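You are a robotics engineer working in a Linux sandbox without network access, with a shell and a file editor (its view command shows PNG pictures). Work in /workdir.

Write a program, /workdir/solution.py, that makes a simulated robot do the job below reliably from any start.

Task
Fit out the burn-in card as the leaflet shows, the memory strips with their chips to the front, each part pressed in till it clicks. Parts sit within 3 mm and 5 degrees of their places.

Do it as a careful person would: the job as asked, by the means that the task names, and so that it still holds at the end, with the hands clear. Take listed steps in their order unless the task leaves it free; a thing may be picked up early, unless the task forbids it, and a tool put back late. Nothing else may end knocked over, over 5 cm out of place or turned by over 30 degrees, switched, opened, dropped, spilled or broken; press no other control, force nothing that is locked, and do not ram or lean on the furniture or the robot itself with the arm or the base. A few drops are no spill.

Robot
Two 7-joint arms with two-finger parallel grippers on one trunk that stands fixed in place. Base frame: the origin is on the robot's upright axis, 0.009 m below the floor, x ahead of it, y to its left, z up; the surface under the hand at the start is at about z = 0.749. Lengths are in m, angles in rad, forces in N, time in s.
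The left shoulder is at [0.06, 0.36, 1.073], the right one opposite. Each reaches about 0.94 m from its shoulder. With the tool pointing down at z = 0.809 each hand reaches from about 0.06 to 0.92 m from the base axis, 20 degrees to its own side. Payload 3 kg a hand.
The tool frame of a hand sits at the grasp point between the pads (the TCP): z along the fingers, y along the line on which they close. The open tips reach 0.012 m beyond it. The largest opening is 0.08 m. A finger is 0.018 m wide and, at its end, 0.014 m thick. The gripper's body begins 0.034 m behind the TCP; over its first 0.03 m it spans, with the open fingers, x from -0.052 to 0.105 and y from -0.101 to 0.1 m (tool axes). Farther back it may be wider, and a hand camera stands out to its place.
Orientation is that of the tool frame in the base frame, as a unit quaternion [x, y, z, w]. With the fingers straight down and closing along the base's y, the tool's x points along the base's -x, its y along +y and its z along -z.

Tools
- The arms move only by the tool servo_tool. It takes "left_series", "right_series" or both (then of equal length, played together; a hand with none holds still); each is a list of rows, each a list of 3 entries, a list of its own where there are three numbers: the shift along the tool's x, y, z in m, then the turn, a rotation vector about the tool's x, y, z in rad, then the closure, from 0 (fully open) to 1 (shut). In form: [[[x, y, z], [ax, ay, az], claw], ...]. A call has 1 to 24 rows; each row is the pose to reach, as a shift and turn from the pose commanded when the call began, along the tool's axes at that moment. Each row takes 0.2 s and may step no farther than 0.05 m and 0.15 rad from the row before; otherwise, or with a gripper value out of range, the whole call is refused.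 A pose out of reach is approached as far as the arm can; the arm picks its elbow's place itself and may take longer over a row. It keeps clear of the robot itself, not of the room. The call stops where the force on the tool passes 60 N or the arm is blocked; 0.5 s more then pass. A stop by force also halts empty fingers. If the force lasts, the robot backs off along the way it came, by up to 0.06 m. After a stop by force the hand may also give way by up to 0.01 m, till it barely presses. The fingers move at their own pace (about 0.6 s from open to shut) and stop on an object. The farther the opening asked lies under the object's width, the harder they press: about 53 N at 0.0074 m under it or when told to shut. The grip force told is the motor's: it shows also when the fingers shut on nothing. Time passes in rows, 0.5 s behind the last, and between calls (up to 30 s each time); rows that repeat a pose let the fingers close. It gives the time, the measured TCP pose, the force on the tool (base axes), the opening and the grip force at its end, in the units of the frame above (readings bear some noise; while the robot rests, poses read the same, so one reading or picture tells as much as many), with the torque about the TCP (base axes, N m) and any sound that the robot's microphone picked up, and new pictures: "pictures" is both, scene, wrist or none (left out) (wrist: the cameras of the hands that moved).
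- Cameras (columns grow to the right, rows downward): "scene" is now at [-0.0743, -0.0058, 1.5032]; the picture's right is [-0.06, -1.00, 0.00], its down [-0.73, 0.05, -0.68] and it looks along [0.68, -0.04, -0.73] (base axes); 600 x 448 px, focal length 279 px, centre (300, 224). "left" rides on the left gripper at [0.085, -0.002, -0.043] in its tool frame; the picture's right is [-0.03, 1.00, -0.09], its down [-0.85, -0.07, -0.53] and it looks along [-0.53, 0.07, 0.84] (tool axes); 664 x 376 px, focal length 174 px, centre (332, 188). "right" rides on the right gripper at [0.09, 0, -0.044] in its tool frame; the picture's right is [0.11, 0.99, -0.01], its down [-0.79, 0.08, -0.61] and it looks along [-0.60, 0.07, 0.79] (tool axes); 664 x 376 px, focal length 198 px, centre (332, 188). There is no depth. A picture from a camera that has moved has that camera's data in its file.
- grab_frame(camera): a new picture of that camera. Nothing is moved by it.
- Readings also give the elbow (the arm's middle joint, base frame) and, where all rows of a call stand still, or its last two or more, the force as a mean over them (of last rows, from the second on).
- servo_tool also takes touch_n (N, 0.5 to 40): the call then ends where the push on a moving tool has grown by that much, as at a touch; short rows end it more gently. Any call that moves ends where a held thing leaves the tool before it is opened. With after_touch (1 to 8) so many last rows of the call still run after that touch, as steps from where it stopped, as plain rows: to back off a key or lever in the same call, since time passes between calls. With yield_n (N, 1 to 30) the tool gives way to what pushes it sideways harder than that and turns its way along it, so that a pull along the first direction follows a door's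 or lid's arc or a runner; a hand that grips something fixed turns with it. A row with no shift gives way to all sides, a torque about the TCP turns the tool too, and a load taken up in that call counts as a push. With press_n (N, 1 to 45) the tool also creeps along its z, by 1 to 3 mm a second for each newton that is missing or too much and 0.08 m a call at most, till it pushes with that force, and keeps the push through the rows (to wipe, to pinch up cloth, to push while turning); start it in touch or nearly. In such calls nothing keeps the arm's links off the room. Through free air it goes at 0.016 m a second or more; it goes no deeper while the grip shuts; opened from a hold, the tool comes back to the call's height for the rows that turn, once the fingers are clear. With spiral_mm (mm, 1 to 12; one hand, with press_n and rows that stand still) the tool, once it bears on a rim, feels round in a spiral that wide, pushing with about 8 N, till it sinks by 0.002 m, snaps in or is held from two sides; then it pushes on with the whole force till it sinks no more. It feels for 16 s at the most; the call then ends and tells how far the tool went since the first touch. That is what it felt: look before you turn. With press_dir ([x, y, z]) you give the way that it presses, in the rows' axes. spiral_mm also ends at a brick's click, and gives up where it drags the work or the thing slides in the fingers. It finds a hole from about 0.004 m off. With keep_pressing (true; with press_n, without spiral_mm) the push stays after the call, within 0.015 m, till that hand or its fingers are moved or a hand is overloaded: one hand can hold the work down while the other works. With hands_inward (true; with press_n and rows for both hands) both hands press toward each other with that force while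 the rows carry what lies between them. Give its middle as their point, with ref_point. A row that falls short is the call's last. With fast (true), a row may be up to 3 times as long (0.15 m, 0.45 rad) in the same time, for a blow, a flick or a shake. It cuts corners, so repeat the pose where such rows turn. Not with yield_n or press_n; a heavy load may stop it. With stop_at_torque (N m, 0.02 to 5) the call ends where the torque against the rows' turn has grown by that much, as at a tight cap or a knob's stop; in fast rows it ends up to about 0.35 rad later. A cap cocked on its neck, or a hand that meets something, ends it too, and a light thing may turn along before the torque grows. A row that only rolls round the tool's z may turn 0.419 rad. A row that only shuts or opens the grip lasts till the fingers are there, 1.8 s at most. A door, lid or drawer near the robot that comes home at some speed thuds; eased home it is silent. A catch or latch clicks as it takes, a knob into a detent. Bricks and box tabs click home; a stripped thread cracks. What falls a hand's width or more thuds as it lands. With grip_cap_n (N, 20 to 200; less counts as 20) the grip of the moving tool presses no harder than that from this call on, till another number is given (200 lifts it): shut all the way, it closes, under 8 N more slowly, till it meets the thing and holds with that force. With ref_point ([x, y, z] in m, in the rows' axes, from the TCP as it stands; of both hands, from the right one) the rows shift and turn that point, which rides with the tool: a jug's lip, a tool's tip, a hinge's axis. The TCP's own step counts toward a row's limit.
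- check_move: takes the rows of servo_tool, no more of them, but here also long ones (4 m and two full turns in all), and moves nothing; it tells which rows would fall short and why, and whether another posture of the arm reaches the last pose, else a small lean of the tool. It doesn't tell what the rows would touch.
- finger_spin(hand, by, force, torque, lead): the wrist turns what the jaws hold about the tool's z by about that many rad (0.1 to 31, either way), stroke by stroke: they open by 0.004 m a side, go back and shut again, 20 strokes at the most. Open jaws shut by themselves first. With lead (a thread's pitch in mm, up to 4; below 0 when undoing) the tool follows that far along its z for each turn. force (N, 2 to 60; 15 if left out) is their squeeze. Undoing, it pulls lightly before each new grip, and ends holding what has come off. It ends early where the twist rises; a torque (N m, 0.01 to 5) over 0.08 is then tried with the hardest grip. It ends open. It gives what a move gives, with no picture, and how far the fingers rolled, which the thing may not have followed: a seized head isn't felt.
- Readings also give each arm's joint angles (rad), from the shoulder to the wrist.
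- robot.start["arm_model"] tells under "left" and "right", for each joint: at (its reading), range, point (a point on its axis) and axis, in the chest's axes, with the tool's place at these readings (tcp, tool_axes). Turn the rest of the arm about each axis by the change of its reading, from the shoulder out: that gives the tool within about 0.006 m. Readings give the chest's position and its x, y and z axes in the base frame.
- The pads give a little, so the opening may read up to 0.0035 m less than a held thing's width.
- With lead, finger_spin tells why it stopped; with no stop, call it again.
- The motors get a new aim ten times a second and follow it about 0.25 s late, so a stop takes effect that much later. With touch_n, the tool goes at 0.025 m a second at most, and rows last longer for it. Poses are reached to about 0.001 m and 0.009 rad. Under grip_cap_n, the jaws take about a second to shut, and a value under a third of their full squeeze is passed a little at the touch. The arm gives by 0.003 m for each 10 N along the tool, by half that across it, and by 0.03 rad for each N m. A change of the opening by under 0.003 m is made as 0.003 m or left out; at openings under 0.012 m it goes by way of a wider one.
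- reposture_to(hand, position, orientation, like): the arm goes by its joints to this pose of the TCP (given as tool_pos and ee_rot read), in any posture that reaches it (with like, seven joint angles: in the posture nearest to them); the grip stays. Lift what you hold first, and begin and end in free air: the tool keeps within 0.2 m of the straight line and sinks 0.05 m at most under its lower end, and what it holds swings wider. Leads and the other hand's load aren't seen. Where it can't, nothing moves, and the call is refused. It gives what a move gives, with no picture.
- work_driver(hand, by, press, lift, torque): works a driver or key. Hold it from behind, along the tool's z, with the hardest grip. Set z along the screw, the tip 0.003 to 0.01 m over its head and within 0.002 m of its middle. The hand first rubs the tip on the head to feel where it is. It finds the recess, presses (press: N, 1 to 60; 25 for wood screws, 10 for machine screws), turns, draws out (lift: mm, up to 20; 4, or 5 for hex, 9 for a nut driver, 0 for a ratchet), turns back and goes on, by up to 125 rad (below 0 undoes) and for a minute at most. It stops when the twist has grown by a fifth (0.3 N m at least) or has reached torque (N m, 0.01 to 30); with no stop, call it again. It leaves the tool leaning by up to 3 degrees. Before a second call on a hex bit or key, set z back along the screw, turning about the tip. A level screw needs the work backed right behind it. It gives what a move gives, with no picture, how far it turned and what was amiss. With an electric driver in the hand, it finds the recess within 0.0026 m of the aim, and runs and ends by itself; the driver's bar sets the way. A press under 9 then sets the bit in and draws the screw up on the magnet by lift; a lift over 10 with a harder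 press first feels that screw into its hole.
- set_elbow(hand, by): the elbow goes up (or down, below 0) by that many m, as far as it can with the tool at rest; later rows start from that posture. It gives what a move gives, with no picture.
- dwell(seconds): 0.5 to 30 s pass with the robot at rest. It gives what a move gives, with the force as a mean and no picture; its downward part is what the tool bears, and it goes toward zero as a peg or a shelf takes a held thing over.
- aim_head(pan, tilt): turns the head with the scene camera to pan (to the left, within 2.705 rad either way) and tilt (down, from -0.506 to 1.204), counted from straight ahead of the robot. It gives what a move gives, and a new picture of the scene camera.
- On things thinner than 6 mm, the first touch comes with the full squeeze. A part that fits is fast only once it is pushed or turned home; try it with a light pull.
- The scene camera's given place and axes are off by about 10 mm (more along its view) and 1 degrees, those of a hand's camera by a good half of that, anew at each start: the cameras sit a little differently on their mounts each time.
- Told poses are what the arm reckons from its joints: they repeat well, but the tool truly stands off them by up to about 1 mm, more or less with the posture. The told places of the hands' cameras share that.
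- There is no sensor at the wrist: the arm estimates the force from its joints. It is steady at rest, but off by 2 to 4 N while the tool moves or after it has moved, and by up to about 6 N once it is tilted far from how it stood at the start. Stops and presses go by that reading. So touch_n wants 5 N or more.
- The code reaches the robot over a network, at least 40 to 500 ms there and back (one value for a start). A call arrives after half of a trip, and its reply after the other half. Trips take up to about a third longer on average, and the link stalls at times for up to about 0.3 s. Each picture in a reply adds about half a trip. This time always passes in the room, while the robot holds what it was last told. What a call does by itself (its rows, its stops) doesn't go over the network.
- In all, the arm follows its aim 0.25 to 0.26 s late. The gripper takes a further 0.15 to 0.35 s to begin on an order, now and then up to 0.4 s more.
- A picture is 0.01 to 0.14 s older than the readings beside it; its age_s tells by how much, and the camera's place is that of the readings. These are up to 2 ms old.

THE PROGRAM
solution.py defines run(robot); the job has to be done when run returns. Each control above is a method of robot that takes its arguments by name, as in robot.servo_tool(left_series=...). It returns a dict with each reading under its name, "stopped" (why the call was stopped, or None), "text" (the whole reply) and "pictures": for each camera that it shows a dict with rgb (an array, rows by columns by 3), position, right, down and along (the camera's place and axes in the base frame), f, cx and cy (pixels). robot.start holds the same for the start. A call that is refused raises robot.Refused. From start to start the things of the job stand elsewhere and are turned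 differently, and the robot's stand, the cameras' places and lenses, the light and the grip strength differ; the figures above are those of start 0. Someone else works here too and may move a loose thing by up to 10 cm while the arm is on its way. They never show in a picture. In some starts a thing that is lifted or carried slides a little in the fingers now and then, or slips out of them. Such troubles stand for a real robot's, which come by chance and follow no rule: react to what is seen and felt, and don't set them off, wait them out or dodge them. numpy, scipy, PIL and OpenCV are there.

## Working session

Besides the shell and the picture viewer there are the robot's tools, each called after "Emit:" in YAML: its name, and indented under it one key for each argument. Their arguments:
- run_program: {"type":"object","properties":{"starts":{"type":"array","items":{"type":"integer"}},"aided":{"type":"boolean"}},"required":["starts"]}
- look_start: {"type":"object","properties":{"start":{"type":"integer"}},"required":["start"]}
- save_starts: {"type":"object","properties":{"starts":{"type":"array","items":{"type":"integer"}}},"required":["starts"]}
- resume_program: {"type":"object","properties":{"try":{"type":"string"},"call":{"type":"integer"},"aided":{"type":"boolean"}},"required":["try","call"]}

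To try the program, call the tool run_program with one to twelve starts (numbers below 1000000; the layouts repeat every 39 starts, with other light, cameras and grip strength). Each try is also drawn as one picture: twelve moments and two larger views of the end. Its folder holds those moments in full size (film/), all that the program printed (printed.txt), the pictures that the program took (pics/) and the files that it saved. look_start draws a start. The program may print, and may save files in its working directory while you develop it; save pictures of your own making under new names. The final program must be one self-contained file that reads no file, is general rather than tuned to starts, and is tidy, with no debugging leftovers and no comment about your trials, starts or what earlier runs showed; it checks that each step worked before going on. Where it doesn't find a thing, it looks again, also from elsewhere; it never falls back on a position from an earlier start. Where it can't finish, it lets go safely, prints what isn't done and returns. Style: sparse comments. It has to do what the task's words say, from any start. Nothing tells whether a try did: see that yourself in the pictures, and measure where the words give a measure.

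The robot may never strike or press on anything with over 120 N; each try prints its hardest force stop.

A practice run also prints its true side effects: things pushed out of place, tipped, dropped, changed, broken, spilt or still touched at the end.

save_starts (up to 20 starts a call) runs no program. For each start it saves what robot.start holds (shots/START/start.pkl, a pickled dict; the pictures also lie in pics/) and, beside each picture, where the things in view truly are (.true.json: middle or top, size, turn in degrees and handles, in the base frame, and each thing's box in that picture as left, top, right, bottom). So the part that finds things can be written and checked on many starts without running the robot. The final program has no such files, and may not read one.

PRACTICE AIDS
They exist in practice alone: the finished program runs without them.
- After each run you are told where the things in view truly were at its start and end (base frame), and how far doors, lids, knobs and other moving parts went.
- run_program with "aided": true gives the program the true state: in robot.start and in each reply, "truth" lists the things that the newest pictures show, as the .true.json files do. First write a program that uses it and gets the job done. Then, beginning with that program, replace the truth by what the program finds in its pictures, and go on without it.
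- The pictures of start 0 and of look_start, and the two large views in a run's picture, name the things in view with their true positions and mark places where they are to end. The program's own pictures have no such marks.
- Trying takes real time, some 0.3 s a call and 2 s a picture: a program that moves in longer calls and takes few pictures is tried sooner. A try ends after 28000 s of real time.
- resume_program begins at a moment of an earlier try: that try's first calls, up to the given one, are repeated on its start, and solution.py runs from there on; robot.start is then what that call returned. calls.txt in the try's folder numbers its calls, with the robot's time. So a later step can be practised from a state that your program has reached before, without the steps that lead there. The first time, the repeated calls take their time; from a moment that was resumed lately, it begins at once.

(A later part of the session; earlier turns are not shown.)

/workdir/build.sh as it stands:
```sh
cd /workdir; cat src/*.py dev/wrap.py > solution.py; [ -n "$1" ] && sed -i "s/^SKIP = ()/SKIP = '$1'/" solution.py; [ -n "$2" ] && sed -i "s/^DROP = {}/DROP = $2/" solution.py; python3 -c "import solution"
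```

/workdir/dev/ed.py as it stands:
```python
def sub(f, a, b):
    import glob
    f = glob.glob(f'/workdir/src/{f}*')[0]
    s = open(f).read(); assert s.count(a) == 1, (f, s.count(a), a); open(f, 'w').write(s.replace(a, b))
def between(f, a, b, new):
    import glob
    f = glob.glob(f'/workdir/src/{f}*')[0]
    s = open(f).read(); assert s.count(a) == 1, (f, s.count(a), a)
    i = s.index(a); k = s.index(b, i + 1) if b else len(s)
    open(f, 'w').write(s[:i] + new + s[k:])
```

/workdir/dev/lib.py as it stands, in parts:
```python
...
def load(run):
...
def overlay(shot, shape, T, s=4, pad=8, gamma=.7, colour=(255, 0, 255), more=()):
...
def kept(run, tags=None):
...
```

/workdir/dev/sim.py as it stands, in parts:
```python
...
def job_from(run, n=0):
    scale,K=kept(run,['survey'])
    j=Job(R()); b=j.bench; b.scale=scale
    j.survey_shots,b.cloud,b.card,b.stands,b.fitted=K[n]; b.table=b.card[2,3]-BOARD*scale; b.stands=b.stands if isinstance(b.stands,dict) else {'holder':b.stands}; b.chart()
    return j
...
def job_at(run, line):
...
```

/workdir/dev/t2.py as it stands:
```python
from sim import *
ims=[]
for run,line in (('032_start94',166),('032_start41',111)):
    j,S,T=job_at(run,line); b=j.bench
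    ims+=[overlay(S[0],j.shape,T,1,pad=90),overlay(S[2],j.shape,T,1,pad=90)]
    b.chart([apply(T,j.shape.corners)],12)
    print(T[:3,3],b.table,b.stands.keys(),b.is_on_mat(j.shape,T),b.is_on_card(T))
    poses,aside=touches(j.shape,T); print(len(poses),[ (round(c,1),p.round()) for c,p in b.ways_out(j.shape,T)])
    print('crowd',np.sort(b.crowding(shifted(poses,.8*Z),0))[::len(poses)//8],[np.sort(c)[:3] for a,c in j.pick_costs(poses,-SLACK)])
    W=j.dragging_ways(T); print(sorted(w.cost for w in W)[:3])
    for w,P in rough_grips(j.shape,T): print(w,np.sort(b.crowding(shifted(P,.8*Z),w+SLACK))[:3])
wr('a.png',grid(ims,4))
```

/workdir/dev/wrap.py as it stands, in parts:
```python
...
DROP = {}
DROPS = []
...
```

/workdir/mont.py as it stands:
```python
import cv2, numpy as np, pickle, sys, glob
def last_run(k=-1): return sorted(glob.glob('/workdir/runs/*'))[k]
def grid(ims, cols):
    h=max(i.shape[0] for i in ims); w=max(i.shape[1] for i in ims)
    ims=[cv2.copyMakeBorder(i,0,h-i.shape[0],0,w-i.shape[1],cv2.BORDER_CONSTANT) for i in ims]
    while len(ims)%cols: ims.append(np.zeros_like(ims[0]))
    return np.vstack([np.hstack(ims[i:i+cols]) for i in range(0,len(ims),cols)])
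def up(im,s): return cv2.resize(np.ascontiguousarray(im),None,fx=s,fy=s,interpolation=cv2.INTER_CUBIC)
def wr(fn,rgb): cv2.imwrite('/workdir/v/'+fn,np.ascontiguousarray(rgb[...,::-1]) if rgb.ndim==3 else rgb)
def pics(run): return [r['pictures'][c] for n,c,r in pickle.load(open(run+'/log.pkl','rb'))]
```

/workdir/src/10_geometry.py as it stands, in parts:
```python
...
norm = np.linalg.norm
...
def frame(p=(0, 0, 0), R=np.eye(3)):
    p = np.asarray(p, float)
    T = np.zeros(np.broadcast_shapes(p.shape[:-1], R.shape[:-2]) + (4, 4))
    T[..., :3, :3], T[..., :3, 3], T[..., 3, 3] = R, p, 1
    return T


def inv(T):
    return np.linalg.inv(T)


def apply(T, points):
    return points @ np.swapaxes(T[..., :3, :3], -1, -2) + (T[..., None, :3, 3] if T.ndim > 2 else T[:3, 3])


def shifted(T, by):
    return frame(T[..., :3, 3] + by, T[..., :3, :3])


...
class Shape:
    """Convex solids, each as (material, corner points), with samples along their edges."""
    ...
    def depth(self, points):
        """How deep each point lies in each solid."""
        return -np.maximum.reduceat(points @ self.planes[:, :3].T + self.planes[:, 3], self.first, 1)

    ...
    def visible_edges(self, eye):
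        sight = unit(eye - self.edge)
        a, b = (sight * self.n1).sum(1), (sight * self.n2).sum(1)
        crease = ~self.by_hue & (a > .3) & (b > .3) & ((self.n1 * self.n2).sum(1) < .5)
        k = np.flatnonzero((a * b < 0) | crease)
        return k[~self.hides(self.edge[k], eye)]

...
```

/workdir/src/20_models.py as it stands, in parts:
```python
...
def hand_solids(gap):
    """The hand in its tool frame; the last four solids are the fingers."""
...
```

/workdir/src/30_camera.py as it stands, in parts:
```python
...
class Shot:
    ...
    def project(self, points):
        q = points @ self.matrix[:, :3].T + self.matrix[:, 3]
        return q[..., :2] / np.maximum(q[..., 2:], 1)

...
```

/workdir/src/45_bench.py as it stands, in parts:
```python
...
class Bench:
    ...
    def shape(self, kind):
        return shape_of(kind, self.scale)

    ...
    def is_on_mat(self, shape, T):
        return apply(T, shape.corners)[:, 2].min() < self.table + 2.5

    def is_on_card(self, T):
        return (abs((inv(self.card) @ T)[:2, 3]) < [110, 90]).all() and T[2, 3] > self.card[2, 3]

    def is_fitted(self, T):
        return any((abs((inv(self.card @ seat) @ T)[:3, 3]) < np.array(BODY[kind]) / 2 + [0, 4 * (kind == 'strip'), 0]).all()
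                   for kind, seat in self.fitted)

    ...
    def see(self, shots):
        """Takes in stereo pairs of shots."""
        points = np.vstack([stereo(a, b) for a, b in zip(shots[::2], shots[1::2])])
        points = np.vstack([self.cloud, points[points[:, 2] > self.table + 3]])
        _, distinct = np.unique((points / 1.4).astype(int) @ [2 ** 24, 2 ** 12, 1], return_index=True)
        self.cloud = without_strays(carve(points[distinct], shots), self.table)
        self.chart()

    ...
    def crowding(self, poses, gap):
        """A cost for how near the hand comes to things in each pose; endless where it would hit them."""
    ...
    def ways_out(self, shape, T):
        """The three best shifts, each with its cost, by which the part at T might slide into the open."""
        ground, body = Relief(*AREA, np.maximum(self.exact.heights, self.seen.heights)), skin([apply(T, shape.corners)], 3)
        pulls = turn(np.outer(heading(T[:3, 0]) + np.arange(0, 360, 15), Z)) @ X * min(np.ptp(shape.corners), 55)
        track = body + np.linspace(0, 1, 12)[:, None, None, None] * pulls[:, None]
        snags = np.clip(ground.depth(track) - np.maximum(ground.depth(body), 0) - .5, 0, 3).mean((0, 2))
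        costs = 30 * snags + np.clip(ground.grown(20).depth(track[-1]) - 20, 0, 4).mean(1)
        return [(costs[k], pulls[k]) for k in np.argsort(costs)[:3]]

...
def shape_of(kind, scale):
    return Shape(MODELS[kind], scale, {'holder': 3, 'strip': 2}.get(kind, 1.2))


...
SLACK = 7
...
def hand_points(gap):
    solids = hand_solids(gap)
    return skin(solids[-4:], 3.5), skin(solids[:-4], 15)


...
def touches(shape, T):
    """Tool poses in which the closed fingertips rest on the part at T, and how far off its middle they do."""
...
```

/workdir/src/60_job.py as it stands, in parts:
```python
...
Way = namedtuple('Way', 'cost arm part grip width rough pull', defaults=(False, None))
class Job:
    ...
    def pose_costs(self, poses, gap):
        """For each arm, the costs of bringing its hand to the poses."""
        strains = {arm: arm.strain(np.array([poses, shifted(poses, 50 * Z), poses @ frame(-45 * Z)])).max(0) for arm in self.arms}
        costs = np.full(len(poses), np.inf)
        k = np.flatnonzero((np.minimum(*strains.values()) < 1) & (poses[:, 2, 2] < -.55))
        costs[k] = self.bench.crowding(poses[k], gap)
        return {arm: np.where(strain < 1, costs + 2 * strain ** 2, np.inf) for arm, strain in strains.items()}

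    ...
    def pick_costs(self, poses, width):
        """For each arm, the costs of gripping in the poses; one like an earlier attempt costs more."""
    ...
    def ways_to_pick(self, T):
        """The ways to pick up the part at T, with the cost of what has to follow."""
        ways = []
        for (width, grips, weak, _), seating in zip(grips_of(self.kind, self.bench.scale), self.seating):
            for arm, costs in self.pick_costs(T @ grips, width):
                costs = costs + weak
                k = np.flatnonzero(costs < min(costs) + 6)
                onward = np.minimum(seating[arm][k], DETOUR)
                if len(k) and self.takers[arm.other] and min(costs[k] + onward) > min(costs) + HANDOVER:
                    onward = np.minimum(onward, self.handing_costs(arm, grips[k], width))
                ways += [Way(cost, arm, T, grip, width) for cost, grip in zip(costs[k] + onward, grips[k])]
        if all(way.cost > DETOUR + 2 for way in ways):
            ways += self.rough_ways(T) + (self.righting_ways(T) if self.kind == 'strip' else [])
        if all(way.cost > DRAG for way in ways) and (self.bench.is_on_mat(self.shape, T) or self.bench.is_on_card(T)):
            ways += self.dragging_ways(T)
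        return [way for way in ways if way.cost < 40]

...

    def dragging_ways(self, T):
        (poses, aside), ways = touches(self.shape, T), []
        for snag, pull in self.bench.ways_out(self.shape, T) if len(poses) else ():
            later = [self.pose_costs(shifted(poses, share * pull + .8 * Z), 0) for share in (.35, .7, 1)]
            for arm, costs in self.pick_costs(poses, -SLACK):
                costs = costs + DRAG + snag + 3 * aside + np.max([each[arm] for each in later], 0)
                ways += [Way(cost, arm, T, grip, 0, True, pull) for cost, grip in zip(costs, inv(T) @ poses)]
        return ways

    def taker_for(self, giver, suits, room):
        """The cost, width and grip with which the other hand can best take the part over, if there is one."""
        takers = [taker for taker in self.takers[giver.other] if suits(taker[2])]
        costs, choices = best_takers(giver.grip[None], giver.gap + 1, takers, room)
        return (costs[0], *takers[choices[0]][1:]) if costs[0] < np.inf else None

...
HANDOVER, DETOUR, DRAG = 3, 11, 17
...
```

View /workdir/v/a.png

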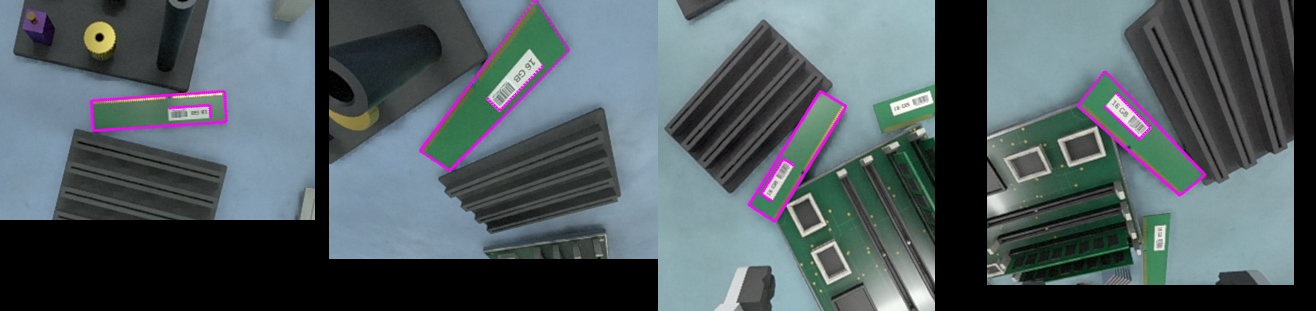

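```bash
cd /workdir/dev && cat > e1.py <<'EOF'
from ed import *
between('60', '    def dragging_ways(', '    def taker_for(', '''    def dragging_ways(self, T):
        (poses, aside), ways = touches(self.shape, T), []
        for arm, costs in self.pick_costs(poses, -SLACK) if len(poses) else ():
            costs = costs + DRAG + 3 * aside
            k = np.argsort(costs)[:120]
            for snag, pull in self.bench.ways_out(self.shape, T):
                later = np.max([self.pose_costs(shifted(poses[k], share * pull + .8 * Z), 0)[arm] for share in (.35, .7, 1)], 0)
                ways += [Way(cost, arm, T, grip, 0, True, pull) for cost, grip in zip(costs[k] + snag + later, inv(T) @ poses[k])]
        return ways

''')
sub('45', 'The three best shifts', 'The best shifts')
sub('45', 'for k in np.argsort(costs)[:3]]', 'for k in np.argsort(costs)[:10]]')
sub('60', """        if all(way.cost > DRAG for way in ways) and (self.bench.is_on_mat(self.shape, T) or self.bench.is_on_card(T)):
""", """        if DROP.get('drag') and self.bench.is_on_mat(self.shape, T) and DROPS.count(self.kind) < 1: DROPS.append(self.kind); ways = []  #D
        if all(way.cost > DRAG for way in ways) and self.bench.would_slide(self.shape, T):
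""")
sub('45', """    def is_fitted(self, T):
""", '''    def would_slide(self, shape, T):
        """Tells whether the part can be dragged without taking a stand along."""
        return self.is_on_mat(shape, T) or self.is_on_card(T) or (shape.is_long and abs(T[2, 1]) > .96)

    def is_fitted(self, T):
''')
EOF
python3 e1.py; python3 t2.py | grep "^\[np"; cd ..; bash build.sh "relay fuse flash sink link" "{'strip':4,'most':1,'drag':1}"
```

```text
[np.float64(25.84404008136257), np.float64(26.14253071587708), np.float64(26.45445786019385)]
[np.float64(19.31188629972137), np.float64(19.311886299721372), np.float64(19.342380790723087)]
```

```bash
cd /workdir && grep -n "^SKIP\|^DROP =" solution.py; grep -c would_slide solution.py
```

```text
2126:SKIP = 'relay fuse flash sink link'
2127:DROP = {'strip':4,'most':1,'drag':1}
2
```

Emit:
run_program:
  starts: [80,86,92,133]
  aided: true

```text
start 80: the program ran to its end; ended at 1545 s after 895 calls; force stops 0; side effects: none; picture: runs/033_start80/film.png
truly, at the start (base frame, m): memory strip middle [0.63, 0.181, 0.755], turned -162.0 degrees; memory strip middle [0.637, 0.159, 0.755], turned -162.0 degrees; memory strip middle [0.644, 0.138, 0.755], turned -162.0 degrees; memory strip middle [0.651, 0.116, 0.755], turned -162.0 degrees; flash carrier middle [0.485, -0.203, 0.745], turned -149.0 degrees; flash carrier middle [0.65, -0.218, 0.75], turned -175.0 degrees; heat sink middle [0.822, 0.014, 0.745], turned -47.0 degrees; orange relay middle [0.845, -0.039, 0.742], turned 134.0 degrees; blade fuse middle [0.54, -0.056, 0.736], turned -96.0 degrees; blade fuse middle [0.557, -0.075, 0.736], turned 55.0 degrees; bias link middle [0.821, -0.127, 0.739], turned 57.0 degrees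; bias link middle [0.567, -0.228, 0.739], turned -93.0 degrees; plug holder middle [0.715, -0.213, 0.742], turned -86.0 degrees; cube sensor middle [0.661, 0.276, 0.751], turned -92.0 degrees; memory strip holder middle [0.641, 0.147, 0.742], turned -72.0 degrees; burn-in card middle [0.697, -0.041, 0.75], turned -90.0 degrees
truly, at the end (base frame, m): memory strip middle [0.758, -0.021, 0.764], turned -91.0 degrees; memory strip middle [0.687, -0.02, 0.764], turned -91.0 degrees; memory strip middle [0.711, -0.02, 0.764], turned -91.0 degrees; memory strip middle [0.734, -0.021, 0.764], turned -91.0 degrees; flash carrier middle [0.485, -0.203, 0.745], turned -149.0 degrees; flash carrier middle [0.65, -0.218, 0.75], turned -175.0 degrees; heat sink middle [0.822, 0.014, 0.745], turned -47.0 degrees; orange relay middle [0.845, -0.039, 0.742], turned 134.0 degrees; blade fuse middle [0.54, -0.056, 0.736], turned -96.0 degrees; blade fuse middle [0.557, -0.075, 0.736], turned 55.0 degrees; bias link middle [0.821, -0.127, 0.739], turned 57.0 degrees; bias link middle [0.567, -0.228, 0.739], turned -93.0 degrees; scorched contact block middle [0.62, -0.435, 0.748], turned -149.0 degrees; spare part pad middle [0.62, -0.435, 0.737]; socket thumb nut middle [0.715, -0.547, 0.794], turned -61.0 degrees; fixture plate middle [0.677, 0.472, 0.789], turned -91.0 degrees
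fitted 4 calls 893 pics 274 mem 587 cpu 159 ['it slipped out of the fingers', 'the card was moved', 'it slipped out of the fingers', 'it had to be drawn into the open first', 'it slipped out of the fingers']

start 86: the program ran to its end; ended at 843 s after 419 calls; force stops 0; side effects: none; picture: runs/033_start86/film.png
truly, at the start (base frame, m): memory strip middle [0.709, 0.254, 0.76], turned -171.0 degrees; memory strip middle [0.713, 0.231, 0.76], turned -171.0 degrees; memory strip middle [0.717, 0.208, 0.76], turned -171.0 degrees; memory strip middle [0.721, 0.185, 0.76], turned -171.0 degrees; flash carrier middle [0.42, 0.057, 0.75], turned 51.0 degrees; flash carrier middle [0.763, -0.217, 0.75], turned 18.0 degrees; heat sink middle [0.451, -0.158, 0.75], turned 168.0 degrees; orange relay middle [0.491, -0.113, 0.747], turned 116.0 degrees; blade fuse middle [0.494, -0.02, 0.741], turned 178.0 degrees; blade fuse middle [0.662, -0.269, 0.741], turned 63.0 degrees; bias link middle [0.773, -0.046, 0.744], turned -160.0 degrees; bias link middle [0.753, -0.292, 0.744], turned 119.0 degrees; socket thumb nut middle [0.54, -0.429, 0.805], turned -84.0 degrees; scorched contact block middle [0.552, -0.33, 0.753], turned -98.0 degrees; spare part pad middle [0.552, -0.33, 0.742], turned -98.0 degrees; pressure plate middle [0.545, -0.468, 0.792], turned -84.0 degrees
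truly, at the end (base frame, m): memory strip middle [0.635, 0.044, 0.77], turned -104.0 degrees; memory strip middle [0.659, 0.038, 0.771], turned -104.0 degrees; memory strip middle [0.683, 0.032, 0.77], turned -104.0 degrees; memory strip middle [0.707, 0.026, 0.771], turned -104.0 degrees; flash carrier middle [0.42, 0.057, 0.75], turned 51.0 degrees; flash carrier middle [0.763, -0.217, 0.75], turned 18.0 degrees; heat sink middle [0.451, -0.158, 0.75], turned 168.0 degrees; orange relay middle [0.491, -0.113, 0.747], turned 116.0 degrees; blade fuse middle [0.494, -0.02, 0.741], turned 178.0 degrees; bias link middle [0.773, -0.046, 0.744], turned -160.0 degrees; bias link middle [0.753, -0.292, 0.744], turned 119.0 degrees; socket thumb nut middle [0.549, -0.507, 0.805], turned -84.0 degrees; socket thumb nut middle [0.54, -0.429, 0.805], turned -84.0 degrees; pressure plate middle [0.545, -0.468, 0.792], turned -84.0 degrees; guide frame middle [0.545, -0.468, 0.777], turned -84.0 degrees; socket board middle [0.545, -0.468, 0.771], turned -84.0 degrees
fitted 4 calls 419 pics 126 mem 600 cpu 94 ['something is in the way of the fingers', 'something is in the way of the fingers']

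start 92: the program ran to its end; ended at 1089 s after 690 calls; force stops 0; side effects: none; picture: runs/033_start92/film.png
truly, at the start (base frame, m): memory strip middle [0.755, 0.323, 0.753], turned -169.0 degrees; memory strip middle [0.76, 0.3, 0.753], turned -169.0 degrees; memory strip middle [0.764, 0.276, 0.753], turned -169.0 degrees; memory strip middle [0.768, 0.253, 0.753], turned -169.0 degrees; flash carrier middle [0.885, -0.135, 0.743], turned 62.0 degrees; flash carrier middle [0.579, -0.22, 0.743], turned -90.0 degrees; heat sink middle [0.842, -0.226, 0.743], turned -144.0 degrees; orange relay middle [0.675, -0.126, 0.746], turned -71.0 degrees; blade fuse middle [0.783, -0.229, 0.734], turned -167.0 degrees; blade fuse middle [0.565, -0.159, 0.734], turned 136.0 degrees; bias link middle [0.729, -0.209, 0.736], turned 159.0 degrees; bias link middle [0.701, -0.078, 0.742], turned 27.0 degrees; cube sensor middle [0.608, 0.354, 0.748], turned -72.0 degrees; round sensor middle [0.592, 0.404, 0.754], turned -72.0 degrees; clamp thumb nut middle [0.664, 0.371, 0.748], turned -72.0 degrees; clamp thumb nut middle [0.647, 0.424, 0.748], turned -72.0 degrees
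truly, at the end (base frame, m): memory strip middle [0.742, 0.091, 0.763], turned -92.0 degrees; memory strip middle [0.692, 0.093, 0.764], turned -92.0 degrees; memory strip middle [0.717, 0.092, 0.763], turned -92.0 degrees; memory strip middle [0.767, 0.09, 0.763], turned -92.0 degrees; flash carrier middle [0.885, -0.135, 0.743], turned 62.0 degrees; flash carrier middle [0.579, -0.22, 0.743], turned -90.0 degrees; heat sink middle [0.842, -0.226, 0.743], turned -144.0 degrees; orange relay middle [0.675, -0.126, 0.746], turned -71.0 degrees; blade fuse middle [0.783, -0.229, 0.734], turned -167.0 degrees; blade fuse middle [0.565, -0.159, 0.734], turned 136.0 degrees; bias link middle [0.729, -0.209, 0.736], turned 159.0 degrees; bias link middle [0.701, -0.078, 0.742], turned 27.0 degrees; round sensor middle [0.592, 0.404, 0.754], turned -72.0 degrees; fixture plate middle [0.611, 0.578, 0.792], turned -83.0 degrees; clamp thumb nut middle [0.647, 0.424, 0.748], turned -72.0 degrees; spacer sleeve middle [0.705, 0.443, 0.773], turned -72.0 degrees
fitted 4 calls 689 pics 203 mem 575 cpu 143 ['it slipped out of the fingers', 'the fingers missed it', 'it had to be drawn into the open first', 'it slipped out of the fingers', 'it had to be drawn into the open first']

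start 133: the program ran to its end; ended at 1110 s after 718 calls; force stops 0; side effects: none; picture: runs/033_start133/film.png
truly, at the start (base frame, m): memory strip middle [0.676, 0.281, 0.77], turned 0.0 degrees; memory strip middle [0.673, 0.249, 0.77], turned -3.0 degrees; memory strip middle [0.671, 0.226, 0.77], turned -3.0 degrees; memory strip middle [0.67, 0.204, 0.77], turned -3.0 degrees; flash carrier middle [0.814, -0.235, 0.76], turned 63.0 degrees; flash carrier middle [0.538, -0.18, 0.76], turned 130.0 degrees; heat sink middle [0.482, -0.043, 0.76], turned -64.0 degrees; orange relay middle [0.415, -0.04, 0.757], turned 121.0 degrees; blade fuse middle [0.501, 0.032, 0.752], turned -123.0 degrees; blade fuse middle [0.667, -0.227, 0.752], turned 11.0 degrees; bias link middle [0.796, -0.04, 0.754], turned 17.0 degrees; bias link middle [0.867, -0.174, 0.754], turned 97.0 degrees; plug holder middle [0.671, -0.142, 0.757], turned -85.0 degrees; cube sensor middle [0.547, 0.358, 0.767], turned -88.0 degrees; clamp thumb nut middle [0.605, 0.359, 0.764], turned -88.0 degrees; burn-in card middle [0.637, 0.046, 0.766], turned -95.0 degrees
truly, at the end (base frame, m): memory strip middle [0.705, 0.062, 0.779], turned -95.0 degrees; memory strip middle [0.633, 0.069, 0.779], turned -95.0 degrees; memory strip middle [0.681, 0.064, 0.779], turned -95.0 degrees; memory strip middle [0.657, 0.066, 0.779], turned -95.0 degrees; flash carrier middle [0.814, -0.235, 0.76], turned 63.0 degrees; flash carrier middle [0.538, -0.18, 0.76], turned 130.0 degrees; heat sink middle [0.482, -0.043, 0.76], turned -64.0 degrees; orange relay middle [0.415, -0.04, 0.757], turned 121.0 degrees; blade fuse middle [0.501, 0.032, 0.752], turned -123.0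 degrees; blade fuse middle [0.667, -0.227, 0.752], turned 11.0 degrees; bias link middle [0.796, -0.04, 0.754], turned 17.0 degrees; fixture plate middle [0.519, 0.579, 0.803], turned -84.0 degrees; round sensor middle [0.545, 0.41, 0.77], turned -88.0 degrees; socket thumb nut middle [0.669, -0.441, 0.817], turned -82.0 degrees; socket thumb nut middle [0.68, -0.521, 0.817], turned -82.0 degrees; clamp thumb nut middle [0.603, 0.415, 0.764], turned -88.0 degrees
fitted 4 calls 716 pics 222 mem 613 cpu 145 ['it slipped out of the fingers', 'it had to be drawn into the open first', 'it slipped out of the fingers']
```

```bash
cd /workdir; for s in 80 92 133; do grep -B3 -A4 "^  drag " runs/033_start$s/log.txt | grep "locate\|pick\|drag" | cut -c1-140; done; grep -B8 -A3 "card was moved" runs/033_start80/log.txt | cut -c1-140; grep -B4 "in the way" runs/033_start86/log.txt | cut -c1-140;  grep -B5 "missed" runs/033_start92/log.txt | cut -c1-140
```

```text
  locate [560.86 14.84 741.15] 0.78 off [0.1 0.2 -0.2] yaw 0 tilt 89/90
  pick right 19.6 rough [-32.27 44.54 0.] w 0 tilt 0 grip [-3.65 14.77 0.07] off [0.1 0.2 -0.2] yaw 0 tilt 89/90
  drag -0.5264404296876819 [0.2 1.8 1.6]
  dragged [-0.44 -0.74 0.7] [-0.2 -1.3 -0.4]
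  locate [550.19 33.83 735.17] 0.82 off [-0.2 0.2 0.7] yaw 0 tilt 90/90
  locate [678.05 112.38 749.79] 0.64 off [-0. -0.4 0.1] yaw -0 tilt 106/102
  pick left 22.5 rough [-1.37 54.98 0.] w 0 tilt 0 grip [22.35 14.16 -15.38] off [-0. -0.4 0.1] yaw -0 tilt 106/102
  drag -0.9265369264527408 [0.1 -0.3 -0.1]
  dragged [-0.44 1.73 -2.8] [-0.5 -1.4 6.]
  locate [674.5 166.72 748.55] 0.63 off [-0.5 0.3 0.4] yaw -1 tilt 75/76
  locate [572.34 141.43 738.83] 0.75 off [0.7 -1.4 0.1] yaw -0 tilt 94/97
  pick right 19.0 rough [-54.97 1.7 0.] w 0 tilt 0 grip [1.46 15.13 -1.82] off [0.7 -1.4 0.1] yaw -0 tilt 94/97
  drag 0.06083984374959073 [-0.4 0.5 0.8]
  dragged [-0.54 0.13 0.2] [1.2 0.2 0.2]
  locate [561.45 141.62 736.64] 0.75 off [-0.4 -0.6 1.3] yaw -1 tilt 101/103
  locate [673.49 164.62 751.51] 0.84 off [-0.5 0.4 -0.6] yaw 0 tilt 90/90
  pick left 19.2 rough [54.3 -8.76 0.] w 0 tilt 0 grip [-0. 13.65 -0.] off [-0.5 0.4 -0.6] yaw 0 tilt 90/90
  drag -0.08892959775187137 [-0.9 0.1 0.3]
  dragged [-1.31 -0.09 -2.8] [-2.4 1.3 5.2]
  locate [755.82 -19.59 767.74] 0.37 off [1.1 -0.4 0.2] yaw -0 tilt 22/21
  pick right 1.5 w 2 tilt 10 grip [1.39 0. 7.88] off [5.5 0.9 1.5] yaw -0 tilt 22/0
  confirm [0.51 -0.03 0. -0.7] 0.29
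  down False 0.0 [5.3 -0.8 6.6]
  closed 2.3 2.2 49.2 [17.4 4.9 5.8]
  change 0.0
  seat cost [1.08]
  track [0.24 -0.85 -0.19 -0.36] [0.18 0.2 0.17]
TROUBLE the card was moved
strip (-22, 70, 8.1) t 693.1
  lost at [561. -13. 830.]
TROUBLE it slipped out of the fingers
  rack [715.68 219.19] 0.79
  pick left 3.4 w 2 tilt 10 grip [-1.94 0. 11.03] off [-0.8 0.3 -0.1] yaw 0 tilt 3/0
  confirm [-0.87 -0.32 0.01 -0.11] 0.67
  down False 14.7 [-0.8 -0.7 3.7]
TROUBLE something is in the way of the fingers
--
  rack [715.54 219.47] 0.81
  pick left 5.1 w 2 tilt 10 grip [-3.3 0. 18.71] off [-0. -1.2 -0.2] yaw -0 tilt 3/0
  confirm [0.33 -0.68 0.01 -1.01] 0.62
  down False 7.2 [0.4 0.5 2.6]
TROUBLE something is in the way of the fingers
  locate [683.59 114.8 750.83] 0.64 off [0.4 0.2 0.1] yaw -0 tilt 105/104
  pick left 16.2 rough w 29 tilt 0 grip [18.42 12.59 -2.96] off [0.4 0.2 0.1] yaw -0 tilt 105/104
  confirm [0.04 -0.09 -0.17 -0.09] 0.63
  down True -3.0 [-3.1 0.4 1.9]
  closed 29.4 0.0 6.4 [6.5 2.6 9.5]
TROUBLE the fingers missed it
```

```bash
cd /workdir && grep -c "in the way of the fingers" runs/02[2-9]*/log.txt runs/03*/log.txt | grep -v ":0" | tr '\n' ' '; sed -n 1,34p runs/033_start86/log.txt | cut -c1-150; cd dev; cat > t2.py <<'EOF'
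from lib import *
sc,K=kept(86,['confirm']); sh=shape_of('strip',sc)
ims=[overlay(k[0][0],sh,k[2],2,pad=50)[:400,:640] for k in K[:2]]
sc,K=kept(80,['track'])
ims+=[K[0][0][0].rgb*(K[0][0][0].open[...,None]*.5+.5)]
wr('a.png',grid([i.astype(np.uint8) for i in ims],3))
EOF
python3 t2.py
```

```text
runs/023_start8/log.txt:4 runs/023_start9/log.txt:1 runs/025_start17/log.txt:4 runs/028_start55/log.txt:1 runs/030_start49/log.txt:1 runs/031_start51/log.txt:1 runs/033_start86/log.txt:2   mem 109
None None t 0.0
card like 0.7
  mem 242
cal right 10 [636. 21.8 753.2] 0.9879 0.62 [0.86 -2.13 5.67 -0.49 0.05 -0.29]
cal left 10 [635.72 21.89 753.28] 0.9873 0.63 [-0.03 5.71 -8.36 0.27 -0.27 -0.08]
relay (83, 60, 7.3) t 146.1
  mem 336
holder [627.81 -174.66 739.74] 0.51 22
  mem 369
leads [([494.0, -112.0], 0.8), ([493.0, -19.0], 0.2), ([662.0, -271.0], 0.23), ([767.0, -220.0], 0.42), ([422.0, 55.0], 0.52), ([552.0, -334.0], 0.22)
fuse (83, 22, 7.8) t 248.8
leads [([494.0, -17.0], 0.71), ([665.0, -270.0], 0.71), ([775.0, -52.0], 0.29), ([489.0, -115.0], 0.26), ([747.0, -291.0], 0.43), ([580.0, -14.0], 0.2
flash (-76, -52, 7.3) t 248.8
leads [([493.0, -113.0], 0.21), ([490.0, -17.0], 0.13), ([764.0, -217.0], 0.8), ([421.0, 57.0], 0.82), ([548.0, -331.0], 0.33), ([660.0, -266.0], 0.19
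sink (24, -52, 5.9) t 248.8
leads [([450.0, -157.0], 0.63), ([562.0, -198.0], 0.25), ([590.0, -202.0], 0.19), ([722.0, 63.0], 0.35), ([705.0, -7.0], 0.34), ([824.0, -131.0], 0.4)
link (77, -36, 9.5) t 248.8
leads [([772.0, -41.0], 0.76), ([758.0, -290.0], 0.7), ([852.0, -37.0], 0.26), ([553.0, -312.0], 0.11), ([879.0, 130.0], 0.42), ([756.0, -218.0], 0.38
  mem 390
  locate [772.34 -41.51 743.81] 0.87 off [-0.9 -0.1 0.2] yaw -0 tilt 90/90
  barred? 1022
strip (-22, 70, 8.1) t 313.2
  mem 456
  strip [0.1 0.6 -0.6 -0. -0. -0.2] 0.63 off [-0.7 0.1 -0.2] yaw -1 tilt 3/0
  strip [0.4 0.3 -0.7 -0. -0. -0.3] 0.6 off [-0.4 0.5 -0.1] yaw -0 tilt 3/0
  strip [0.6 0.4 -0.6 0. -0. -0.1] 0.59 off [-0.3 0.4 -0.1] yaw -1 tilt 2/0
  strip [-0.6 0.7 -0.7 -0. -0. -0.3] 0.67 off [-0.4 0.6 -0.1] yaw -0 tilt 3/0
  rack [715.59 218.3] 0.71
  mem 500
  pick left 1.7 w 2 tilt 0 grip [0. 0. 10.] off [-0.4 0.6 -0.1] yaw -0 tilt 3/0
  confirm [0.43 -0.02 0.01 0.2] 0.55
  down False 0.0 [0.2 0.5 1.1]
  closed 2.4 2.0 47.2 [0.1 1.2 1.4]
```

View /workdir/v/a.png

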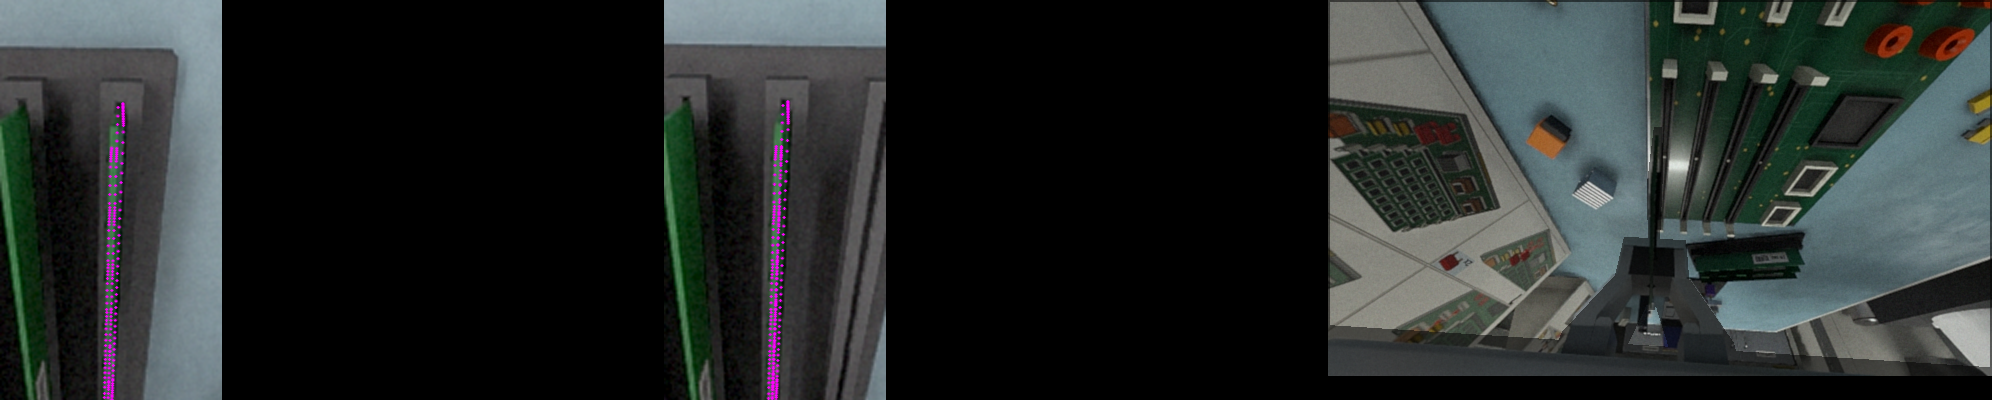

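```bash
cd /workdir && grep -n "^  strip\|pick\|confirm\|down\|closed" runs/033_start86/log.txt | sed -n 9,32p | cut -c1-120; grep -B3 "in the way of the f" runs/023_start8/log.txt | grep "pick\|down" | cut -c1-110; cd dev; cat > t2.py <<'EOF'
from lib import *
sc,K=kept(86,['confirm']); sh=shape_of('strip',sc)
ims=[]
for k in K[1:4]:
    s=k[0][0]; im=up(s.rgb,2)
    e=sh.visible_edges(apply(inv(k[2]),s.eye))
    for q in (s.project(apply(k[2],sh.edge[e]))+.5)*2-.5: cv2.circle(im,(int(q[0]),int(q[1])),0,(255,0,255),-1)
    ims.append(im[100:700,450:870])
wr('a.png',grid(ims,3))
EOF
python3 t2.py
```

```text
45:  strip [0.4 0.5 -0.6 -0. -0. -0.1] 0.65 off [-0.4 0.1 -0.2] yaw -1 tilt 3/0
46:  strip [0.3 0.1 -0.6 -0. -0. -0.1] 0.6 off [-0.5 0.3 -0.1] yaw -1 tilt 4/0
47:  strip [0.3 0.9 -0.7 -0. -0. 0.] 0.65 off [-0.5 -0.2 -0.1] yaw -1 tilt 3/0
49:  pick left 3.5 w 2 tilt 0 grip [0. 0. 10.] off [-0.5 0.3 -0.1] yaw -1 tilt 4/0
50:  confirm [0.34 0.06 0. 0.21] 0.62
51:  down False 0.0 [0.1 0.9 2.3]
52:  closed 2.4 1.8 47.5 [-0.2 0.8 2.3]
63:  strip [-0.1 0.4 -0.6 -0. -0. 0.2] 0.68 off [-0.8 0.3 -0.1] yaw 0 tilt 3/0
64:  strip [0.7 1.3 -0.7 0. -0. 0.1] 0.65 off [-0.1 0.9 -0.1] yaw 0 tilt 3/0
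66:  pick left 3.4 w 2 tilt 10 grip [-1.94 0. 11.03] off [-0.8 0.3 -0.1] yaw 0 tilt 3/0
67:  confirm [-0.87 -0.32 0.01 -0.11] 0.67
68:  down False 14.7 [-0.8 -0.7 3.7]
72:  strip [-0.1 0.4 -0.6 0. -0. 0.3] 0.64 off [-0.8 0.3 -0.1] yaw -0 tilt 3/0
73:  strip [0.1 1. -0.6 -0. -0. 0.1] 0.63 off [-0.6 0.6 -0.2] yaw 0 tilt 3/0
75:  pick left 6.0 w 2 tilt 10 grip [12.07 0. 10.87] off [-0.6 0.6 -0.2] yaw 0 tilt 3/0
76:  confirm [0.38 0.19 0.01 0.21] 0.62
77:  down False 0.0 [0.2 0.6 2.1]
78:  closed 2.4 2.0 47.4 [0.4 -0.1 1.1]
88:  strip [0.4 -0.2 -0.6 0. -0. 0.4] 0.67 off [-0. -1.2 -0.2] yaw -0 tilt 3/0
90:  pick left 5.1 w 2 tilt 10 grip [-3.3 0. 18.71] off [-0. -1.2 -0.2] yaw -0 tilt 3/0
91:  confirm [0.33 -0.68 0.01 -1.01] 0.62
92:  down False 7.2 [0.4 0.5 2.6]
95:  strip [0.3 1. -0.6 0. -0. 0.4] 0.57 off [-0.3 -0.1 -0.1] yaw -0 tilt 3/0
97:  pick left 5.7 w 2 tilt 10 grip [22.21 0. 10.81] off [-0.3 -0.1 -0.1] yaw -0 tilt 3/0
  pick left 13.5 w 18 tilt 3 grip [0. 10. 8.] off [-0.5 -1.4 -0.3] yaw -2 tilt 87/87
  down True 7.0 [-1.4 -0.3 0.6]
  pick left 14.8 w 18 tilt 23 grip [0. 9.61 8.46] off [-0.5 0.1 -1.3] yaw 3 tilt 87/77
  down True 7.3 [-0.5 -0.2 -0.4]
  pick right 16.2 w 18 tilt 7 grip [0. 7.1 13.23] off [-0.4 -0.5 -1.3] yaw 0 tilt 87/77
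  down True 3.3 [-0.1 0. -0.3]
  pick left 13.2 w 18 tilt 3 grip [0. 8.11 11.58] off [0.7 -1.2 -1.3] yaw -4 tilt 87/77
  down True 5.5 [-0.2 -0.7 0.6]
```

View /workdir/v/a.png

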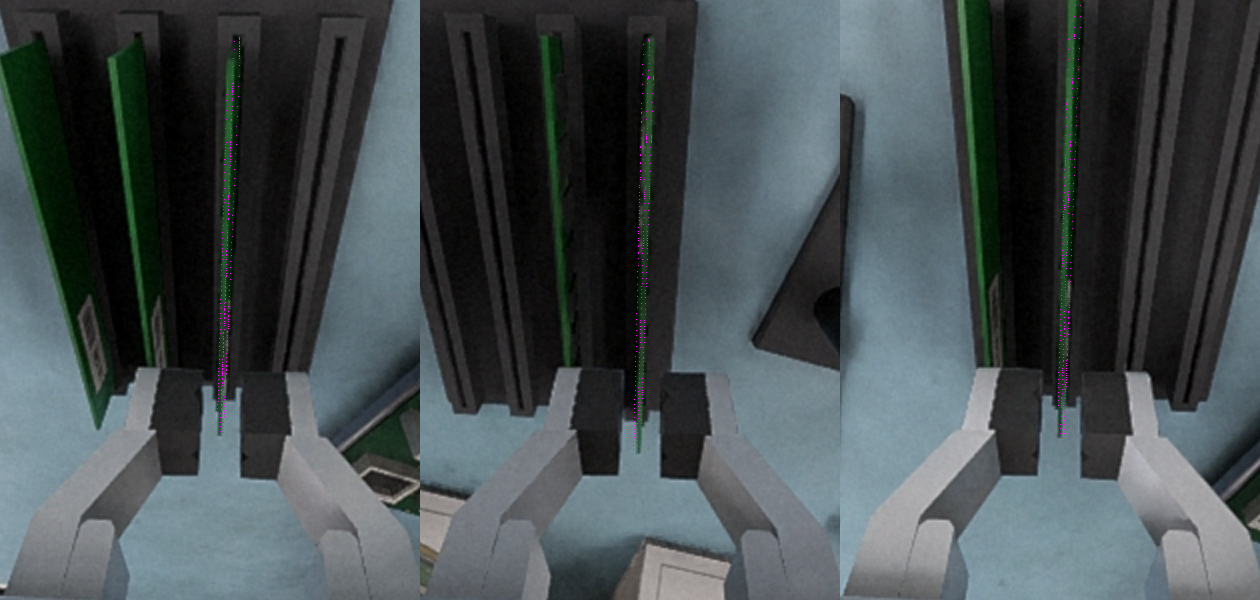

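```bash
cd /workdir/dev; cat > t2.py <<'EOF'
from sim import *
Q=pickle.load(open('/workdir/runs/033_start86/q.pkl','rb'))
j,S,T=job_at('033_start86',66); b=j.bench
hand=Shape([('dark',s) for s in hand_solids(9.4)],spacing=20)
for line in (67,76,91,98):
    for q in [q for q in Q if q[1]==line][-4:]:
        a=q[4]; P=frame(a[10:13]*1000,Rotation.from_quat(a[13:17]).as_matrix())
        pts=b.cloud[b.cloud[:,2]>b.table+42]; d=hand.depth(apply(inv(P),pts)).max(1); k=d.argmax()
        print(line,P[:3,3].round(1),a[17].round(4),a[18:21],'near',d[k].round(1),pts[k].round(),apply(inv(P),pts[k]).round())
EOF
python3 t2.py; grep -n "" ../runs/033_start86/log.txt | sed -n 60,69p | cut -c1-200 | grep '!'
```

```text
67 [715.1 256.2 785.9] 0.0088 [-0.1  0.7  2.8] near 5.1 [715. 325. 824.] [ -5.  68. -39.]
67 [714.1 256.3 785.9] 0.0088 [0.8 0.9 2.1] near 5.5 [715. 325. 824.] [ -6.  68. -39.]
67 [714.8 255.4 785.8] 0.0088 [-0.6 -1.3  2.1] near 5.3 [715. 325. 824.] [ -6.  69. -39.]
67 [714.4 255.2 785.6] 0.0088 [-0.8 -0.7  3.7] near 5.6 [715. 325. 824.] [ -6.  69. -40.]
76 [694.  228.1 814.7] 0.0092 [0.2 1.6 2.1] near -33.4 [740. 246. 782.] [ 42. -10.  40.]
76 [699.3 229.8 785.1] 0.0092 [-0.3  0.5  2.2] near -12.2 [707. 326. 819.] [ 30. -94. -29.]
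76 [701.  229.7 770.5] 0.0092 [0.2 0.6 2.1] near -3.7 [707. 326. 819.] [ 31. -94. -43.]
91 [714.  258.  786.1] 0.0088 [-0.5  1.1  1.4] near 5.5 [715. 325. 824.] [ -7.  66. -40.]
91 [713.5 257.5 786.1] 0.0088 [0.  0.8 2.2] near 5.5 [715. 325. 824.] [ -7.  66. -39.]
91 [713.8 257.6 786.1] 0.0088 [0.2 0.6 1.2] near 5.4 [715. 325. 824.] [ -7.  66. -39.]
91 [713.1 258.6 786. ] 0.0088 [0.4 0.5 2.6] near 5.6 [715. 325. 824.] [ -7.  65. -40.]
98 [679.7 250.6 815.4] 0.0096 [-0.6  0.5  1.7] near -41.1 [707. 326. 819.] [ 40. -70.   4.]
98 [684.  251.5 785.8] 0.0096 [-0.2  0.   1.4] near -23.0 [707. 326. 819.] [ 41. -69. -26.]
98 [687.5 252.3 771. ] 0.0096 [-1.2  0.4  2. ] near -12.7 [707. 326. 819.] [ 40. -69. -41.]
```

```bash
cd /workdir/dev; cat ../src/38_room.py | head -50; cat > t2.py <<'EOF'
from sim import *
Q=pickle.load(open('/workdir/runs/033_start86/q.pkl','rb'))
j,S,T=job_at('033_start86',66); b=j.bench
for line,left in ((67,14.7),(91,7.2)):
    a=[q for q in Q if q[1]==line][-1][4]; P=frame(a[10:13]*1000,Rotation.from_quat(a[13:17]).as_matrix())@frame(left*Z)
    print(b.crowding(P[None],9.4), len(hand_points(9)[1]))
pts=b.cloud[norm(b.cloud[:,:2]-[712,325],axis=1)<25]; print(np.histogram(pts[:,2],range(740,850,10))[0], pts[pts[:,2]>812].round())
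EOF
python3 t2.py | tr '\n' ' '
```

```text
# ---------------------------------------------------------------- what is in the way

def stereo(a, b):
    """Points seen in two shots, the second from a little to the right of the first."""
    right = unit(b.eye - a.eye)
    down = unit(np.cross(a.pose[:3, 2], right))
    height, width = a.open.shape
    lens = np.array([[a.f, 0, width / 2 + 80], [0, a.f, height / 2], [0, 0, 1]])
    rays = np.array([right, down, np.cross(right, down)]).T @ inv(lens)
    images, masks, slopes = [], [], []
    for shot in (a, b):
        image = np.dstack([cv2.GaussianBlur(np.sqrt(shot.rgb * 255.).astype(np.uint8), (0, 0), .6), shot.open])
        image = cv2.warpPerspective(image, shot.matrix[:, :3] @ rays, (width + 80, height),
                                    flags=cv2.INTER_CUBIC | cv2.WARP_INVERSE_MAP, borderMode=cv2.BORDER_REPLICATE)
        images.append(image[..., :3].copy())
        masks.append(image[..., 3].copy())
        slopes.append(cv2.Sobel(images[-1], cv2.CV_32F, 1, 0))
    matcher = cv2.StereoSGBM_create(0, 80, 5, 600, 4800, 1, 31, 10, 40, 2, cv2.STEREO_SGBM_MODE_HH)
    shift = matcher.compute(*images) / 16
    v, u = np.indices(shift.shape)
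    partner = np.dstack([u - shift, v])
    p, q = slopes[0], sample(slopes[1], partner)
    pq, pp, qq = (cv2.blur(product.sum(2), (5, 5)) for product in (p * q, p * p, q * q))
    good = (shift > a.f / 10) & (masks[0] * sample(masks[1], partner) > 0) & (pq > .6 * np.sqrt((pp + 150) * (qq + 150)))
    return a.eye + np.dstack([u, v, good])[good] @ rays.T * a.f * norm(b.eye - a.eye) / shift[good, None]


def carve(points, shots):
    """Drops the points through which a shot sees the mat."""
    for shot in shots:
        u, v = np.clip(shot.project(points) + .5, 0, np.subtract(shot.bare.shape[::-1], 1)).astype(int).T
        points = points[shot.bare[v, u] == 0]
    return points


def without_strays(points, table):
    """Drops small clusters that hang in the air."""
    cells = ((points - points.min(0)) / 8).astype(int)
    filled = np.zeros(cells.max(0) + 1, bool)
    filled[tuple(cells.T)] = True
    clusters = ndimage.label(filled, np.ones((3, 3, 3)))[0][tuple(cells.T)]
    return points[np.bincount(clusters, np.where(points[:, 2] < table + 30, 200, 1))[clusters] >= 200]


class Relief:
    """A height map."""

    def __init__(self, low, high, cell, heights=-1e3):
[inf] 629 [inf] 629 [973 548 232 151 138 122 189 378  66   0] [[708. 323. 817.]  [708. 323. 818.]  [708. 323. 817.]  ...  [723. 330. 819.]  [723. 331. 819.]  [722. 334. 819.]] 
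```

```bash
cd /workdir/dev; sed -n 50,80p ../src/38_room.py; cat > t2.py <<'EOF'
from sim import *
Q=pickle.load(open('/workdir/runs/033_start86/q.pkl','rb'))
j=job_from(86); b=j.bench
a=[q for q in Q if q[1]==67][-1][4]; P=frame(a[10:13]*1000,Rotation.from_quat(a[13:17]).as_matrix())@frame(14.7*Z)
Ps=shifted(P,np.random.default_rng(0).normal(0,1,(8,3)))
for S,*_ in kept(86,['look'])[1][:4]:
    b.see(S)
    pts=b.cloud[norm(b.cloud[:,:2]-[712,325],axis=1)<25]; print(np.histogram(pts[:,2],range(740,850,10))[0], b.crowding(Ps,9.4))
EOF
python3 t2.py
```

```text
    def __init__(self, low, high, cell, heights=-1e3):
        self.low, self.high, self.cell = np.array(low), np.array(high), cell
        self.heights = np.full(((self.high - self.low) / cell).astype(int), heights, np.float32)

    def cells(self, points):
        return tuple(np.clip(((points[..., k] - self.low[k]) / self.cell + .5).astype(int), 0, size - 1)
                     for k, size in enumerate(self.heights.shape))

    def add_points(self, points):
        np.maximum.at(self.heights, self.cells(points), points[:, 2].astype(np.float32))
        return self

    def add_solids(self, solids):
        for points in solids:
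            window = tuple(slice(k.min(), k.max() + 1) for k in self.cells(points))
            planes = ConvexHull(points).equations
            side = (np.dstack(np.mgrid[window]) * self.cell + self.low) @ planes[:, :2].T + planes[:, 3] - .3
            up = planes[:, 2] > .01
            top = (-side[..., up] / planes[up, 2]).min(2)
            top[(side + top[..., None] * planes[:, 2]).max(2) > .01] = -1e3
            self.heights[window] = np.maximum(self.heights[window], top)
        return self

    def grown(self, margin):
        disc = cv2.getStructuringElement(cv2.MORPH_ELLIPSE, (2 * round(margin / self.cell) + 1,) * 2)
        return Relief(self.low, self.high, self.cell, cv2.dilate(self.heights, disc) + margin)

    def depth(self, points):
        return self.heights[self.cells(points)] - points[..., 2]
[645 365 103  80  69  51 188 339  70   0] [  inf   inf   inf   inf   inf   inf   inf 23.48]
[1016  606  261  180  143  142  206  390   64    0] [25.58 27.44   inf   inf   inf   inf 27.39 28.64]
[1285  722  337  261  186  193  238  426   69    0] [25.94 27.95   inf   inf   inf   inf 27.68 29.46]
[1478  810  396  303  211  224  255  445   68    0] [26.39 28.66   inf   inf   inf   inf 27.96 30.36]
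```

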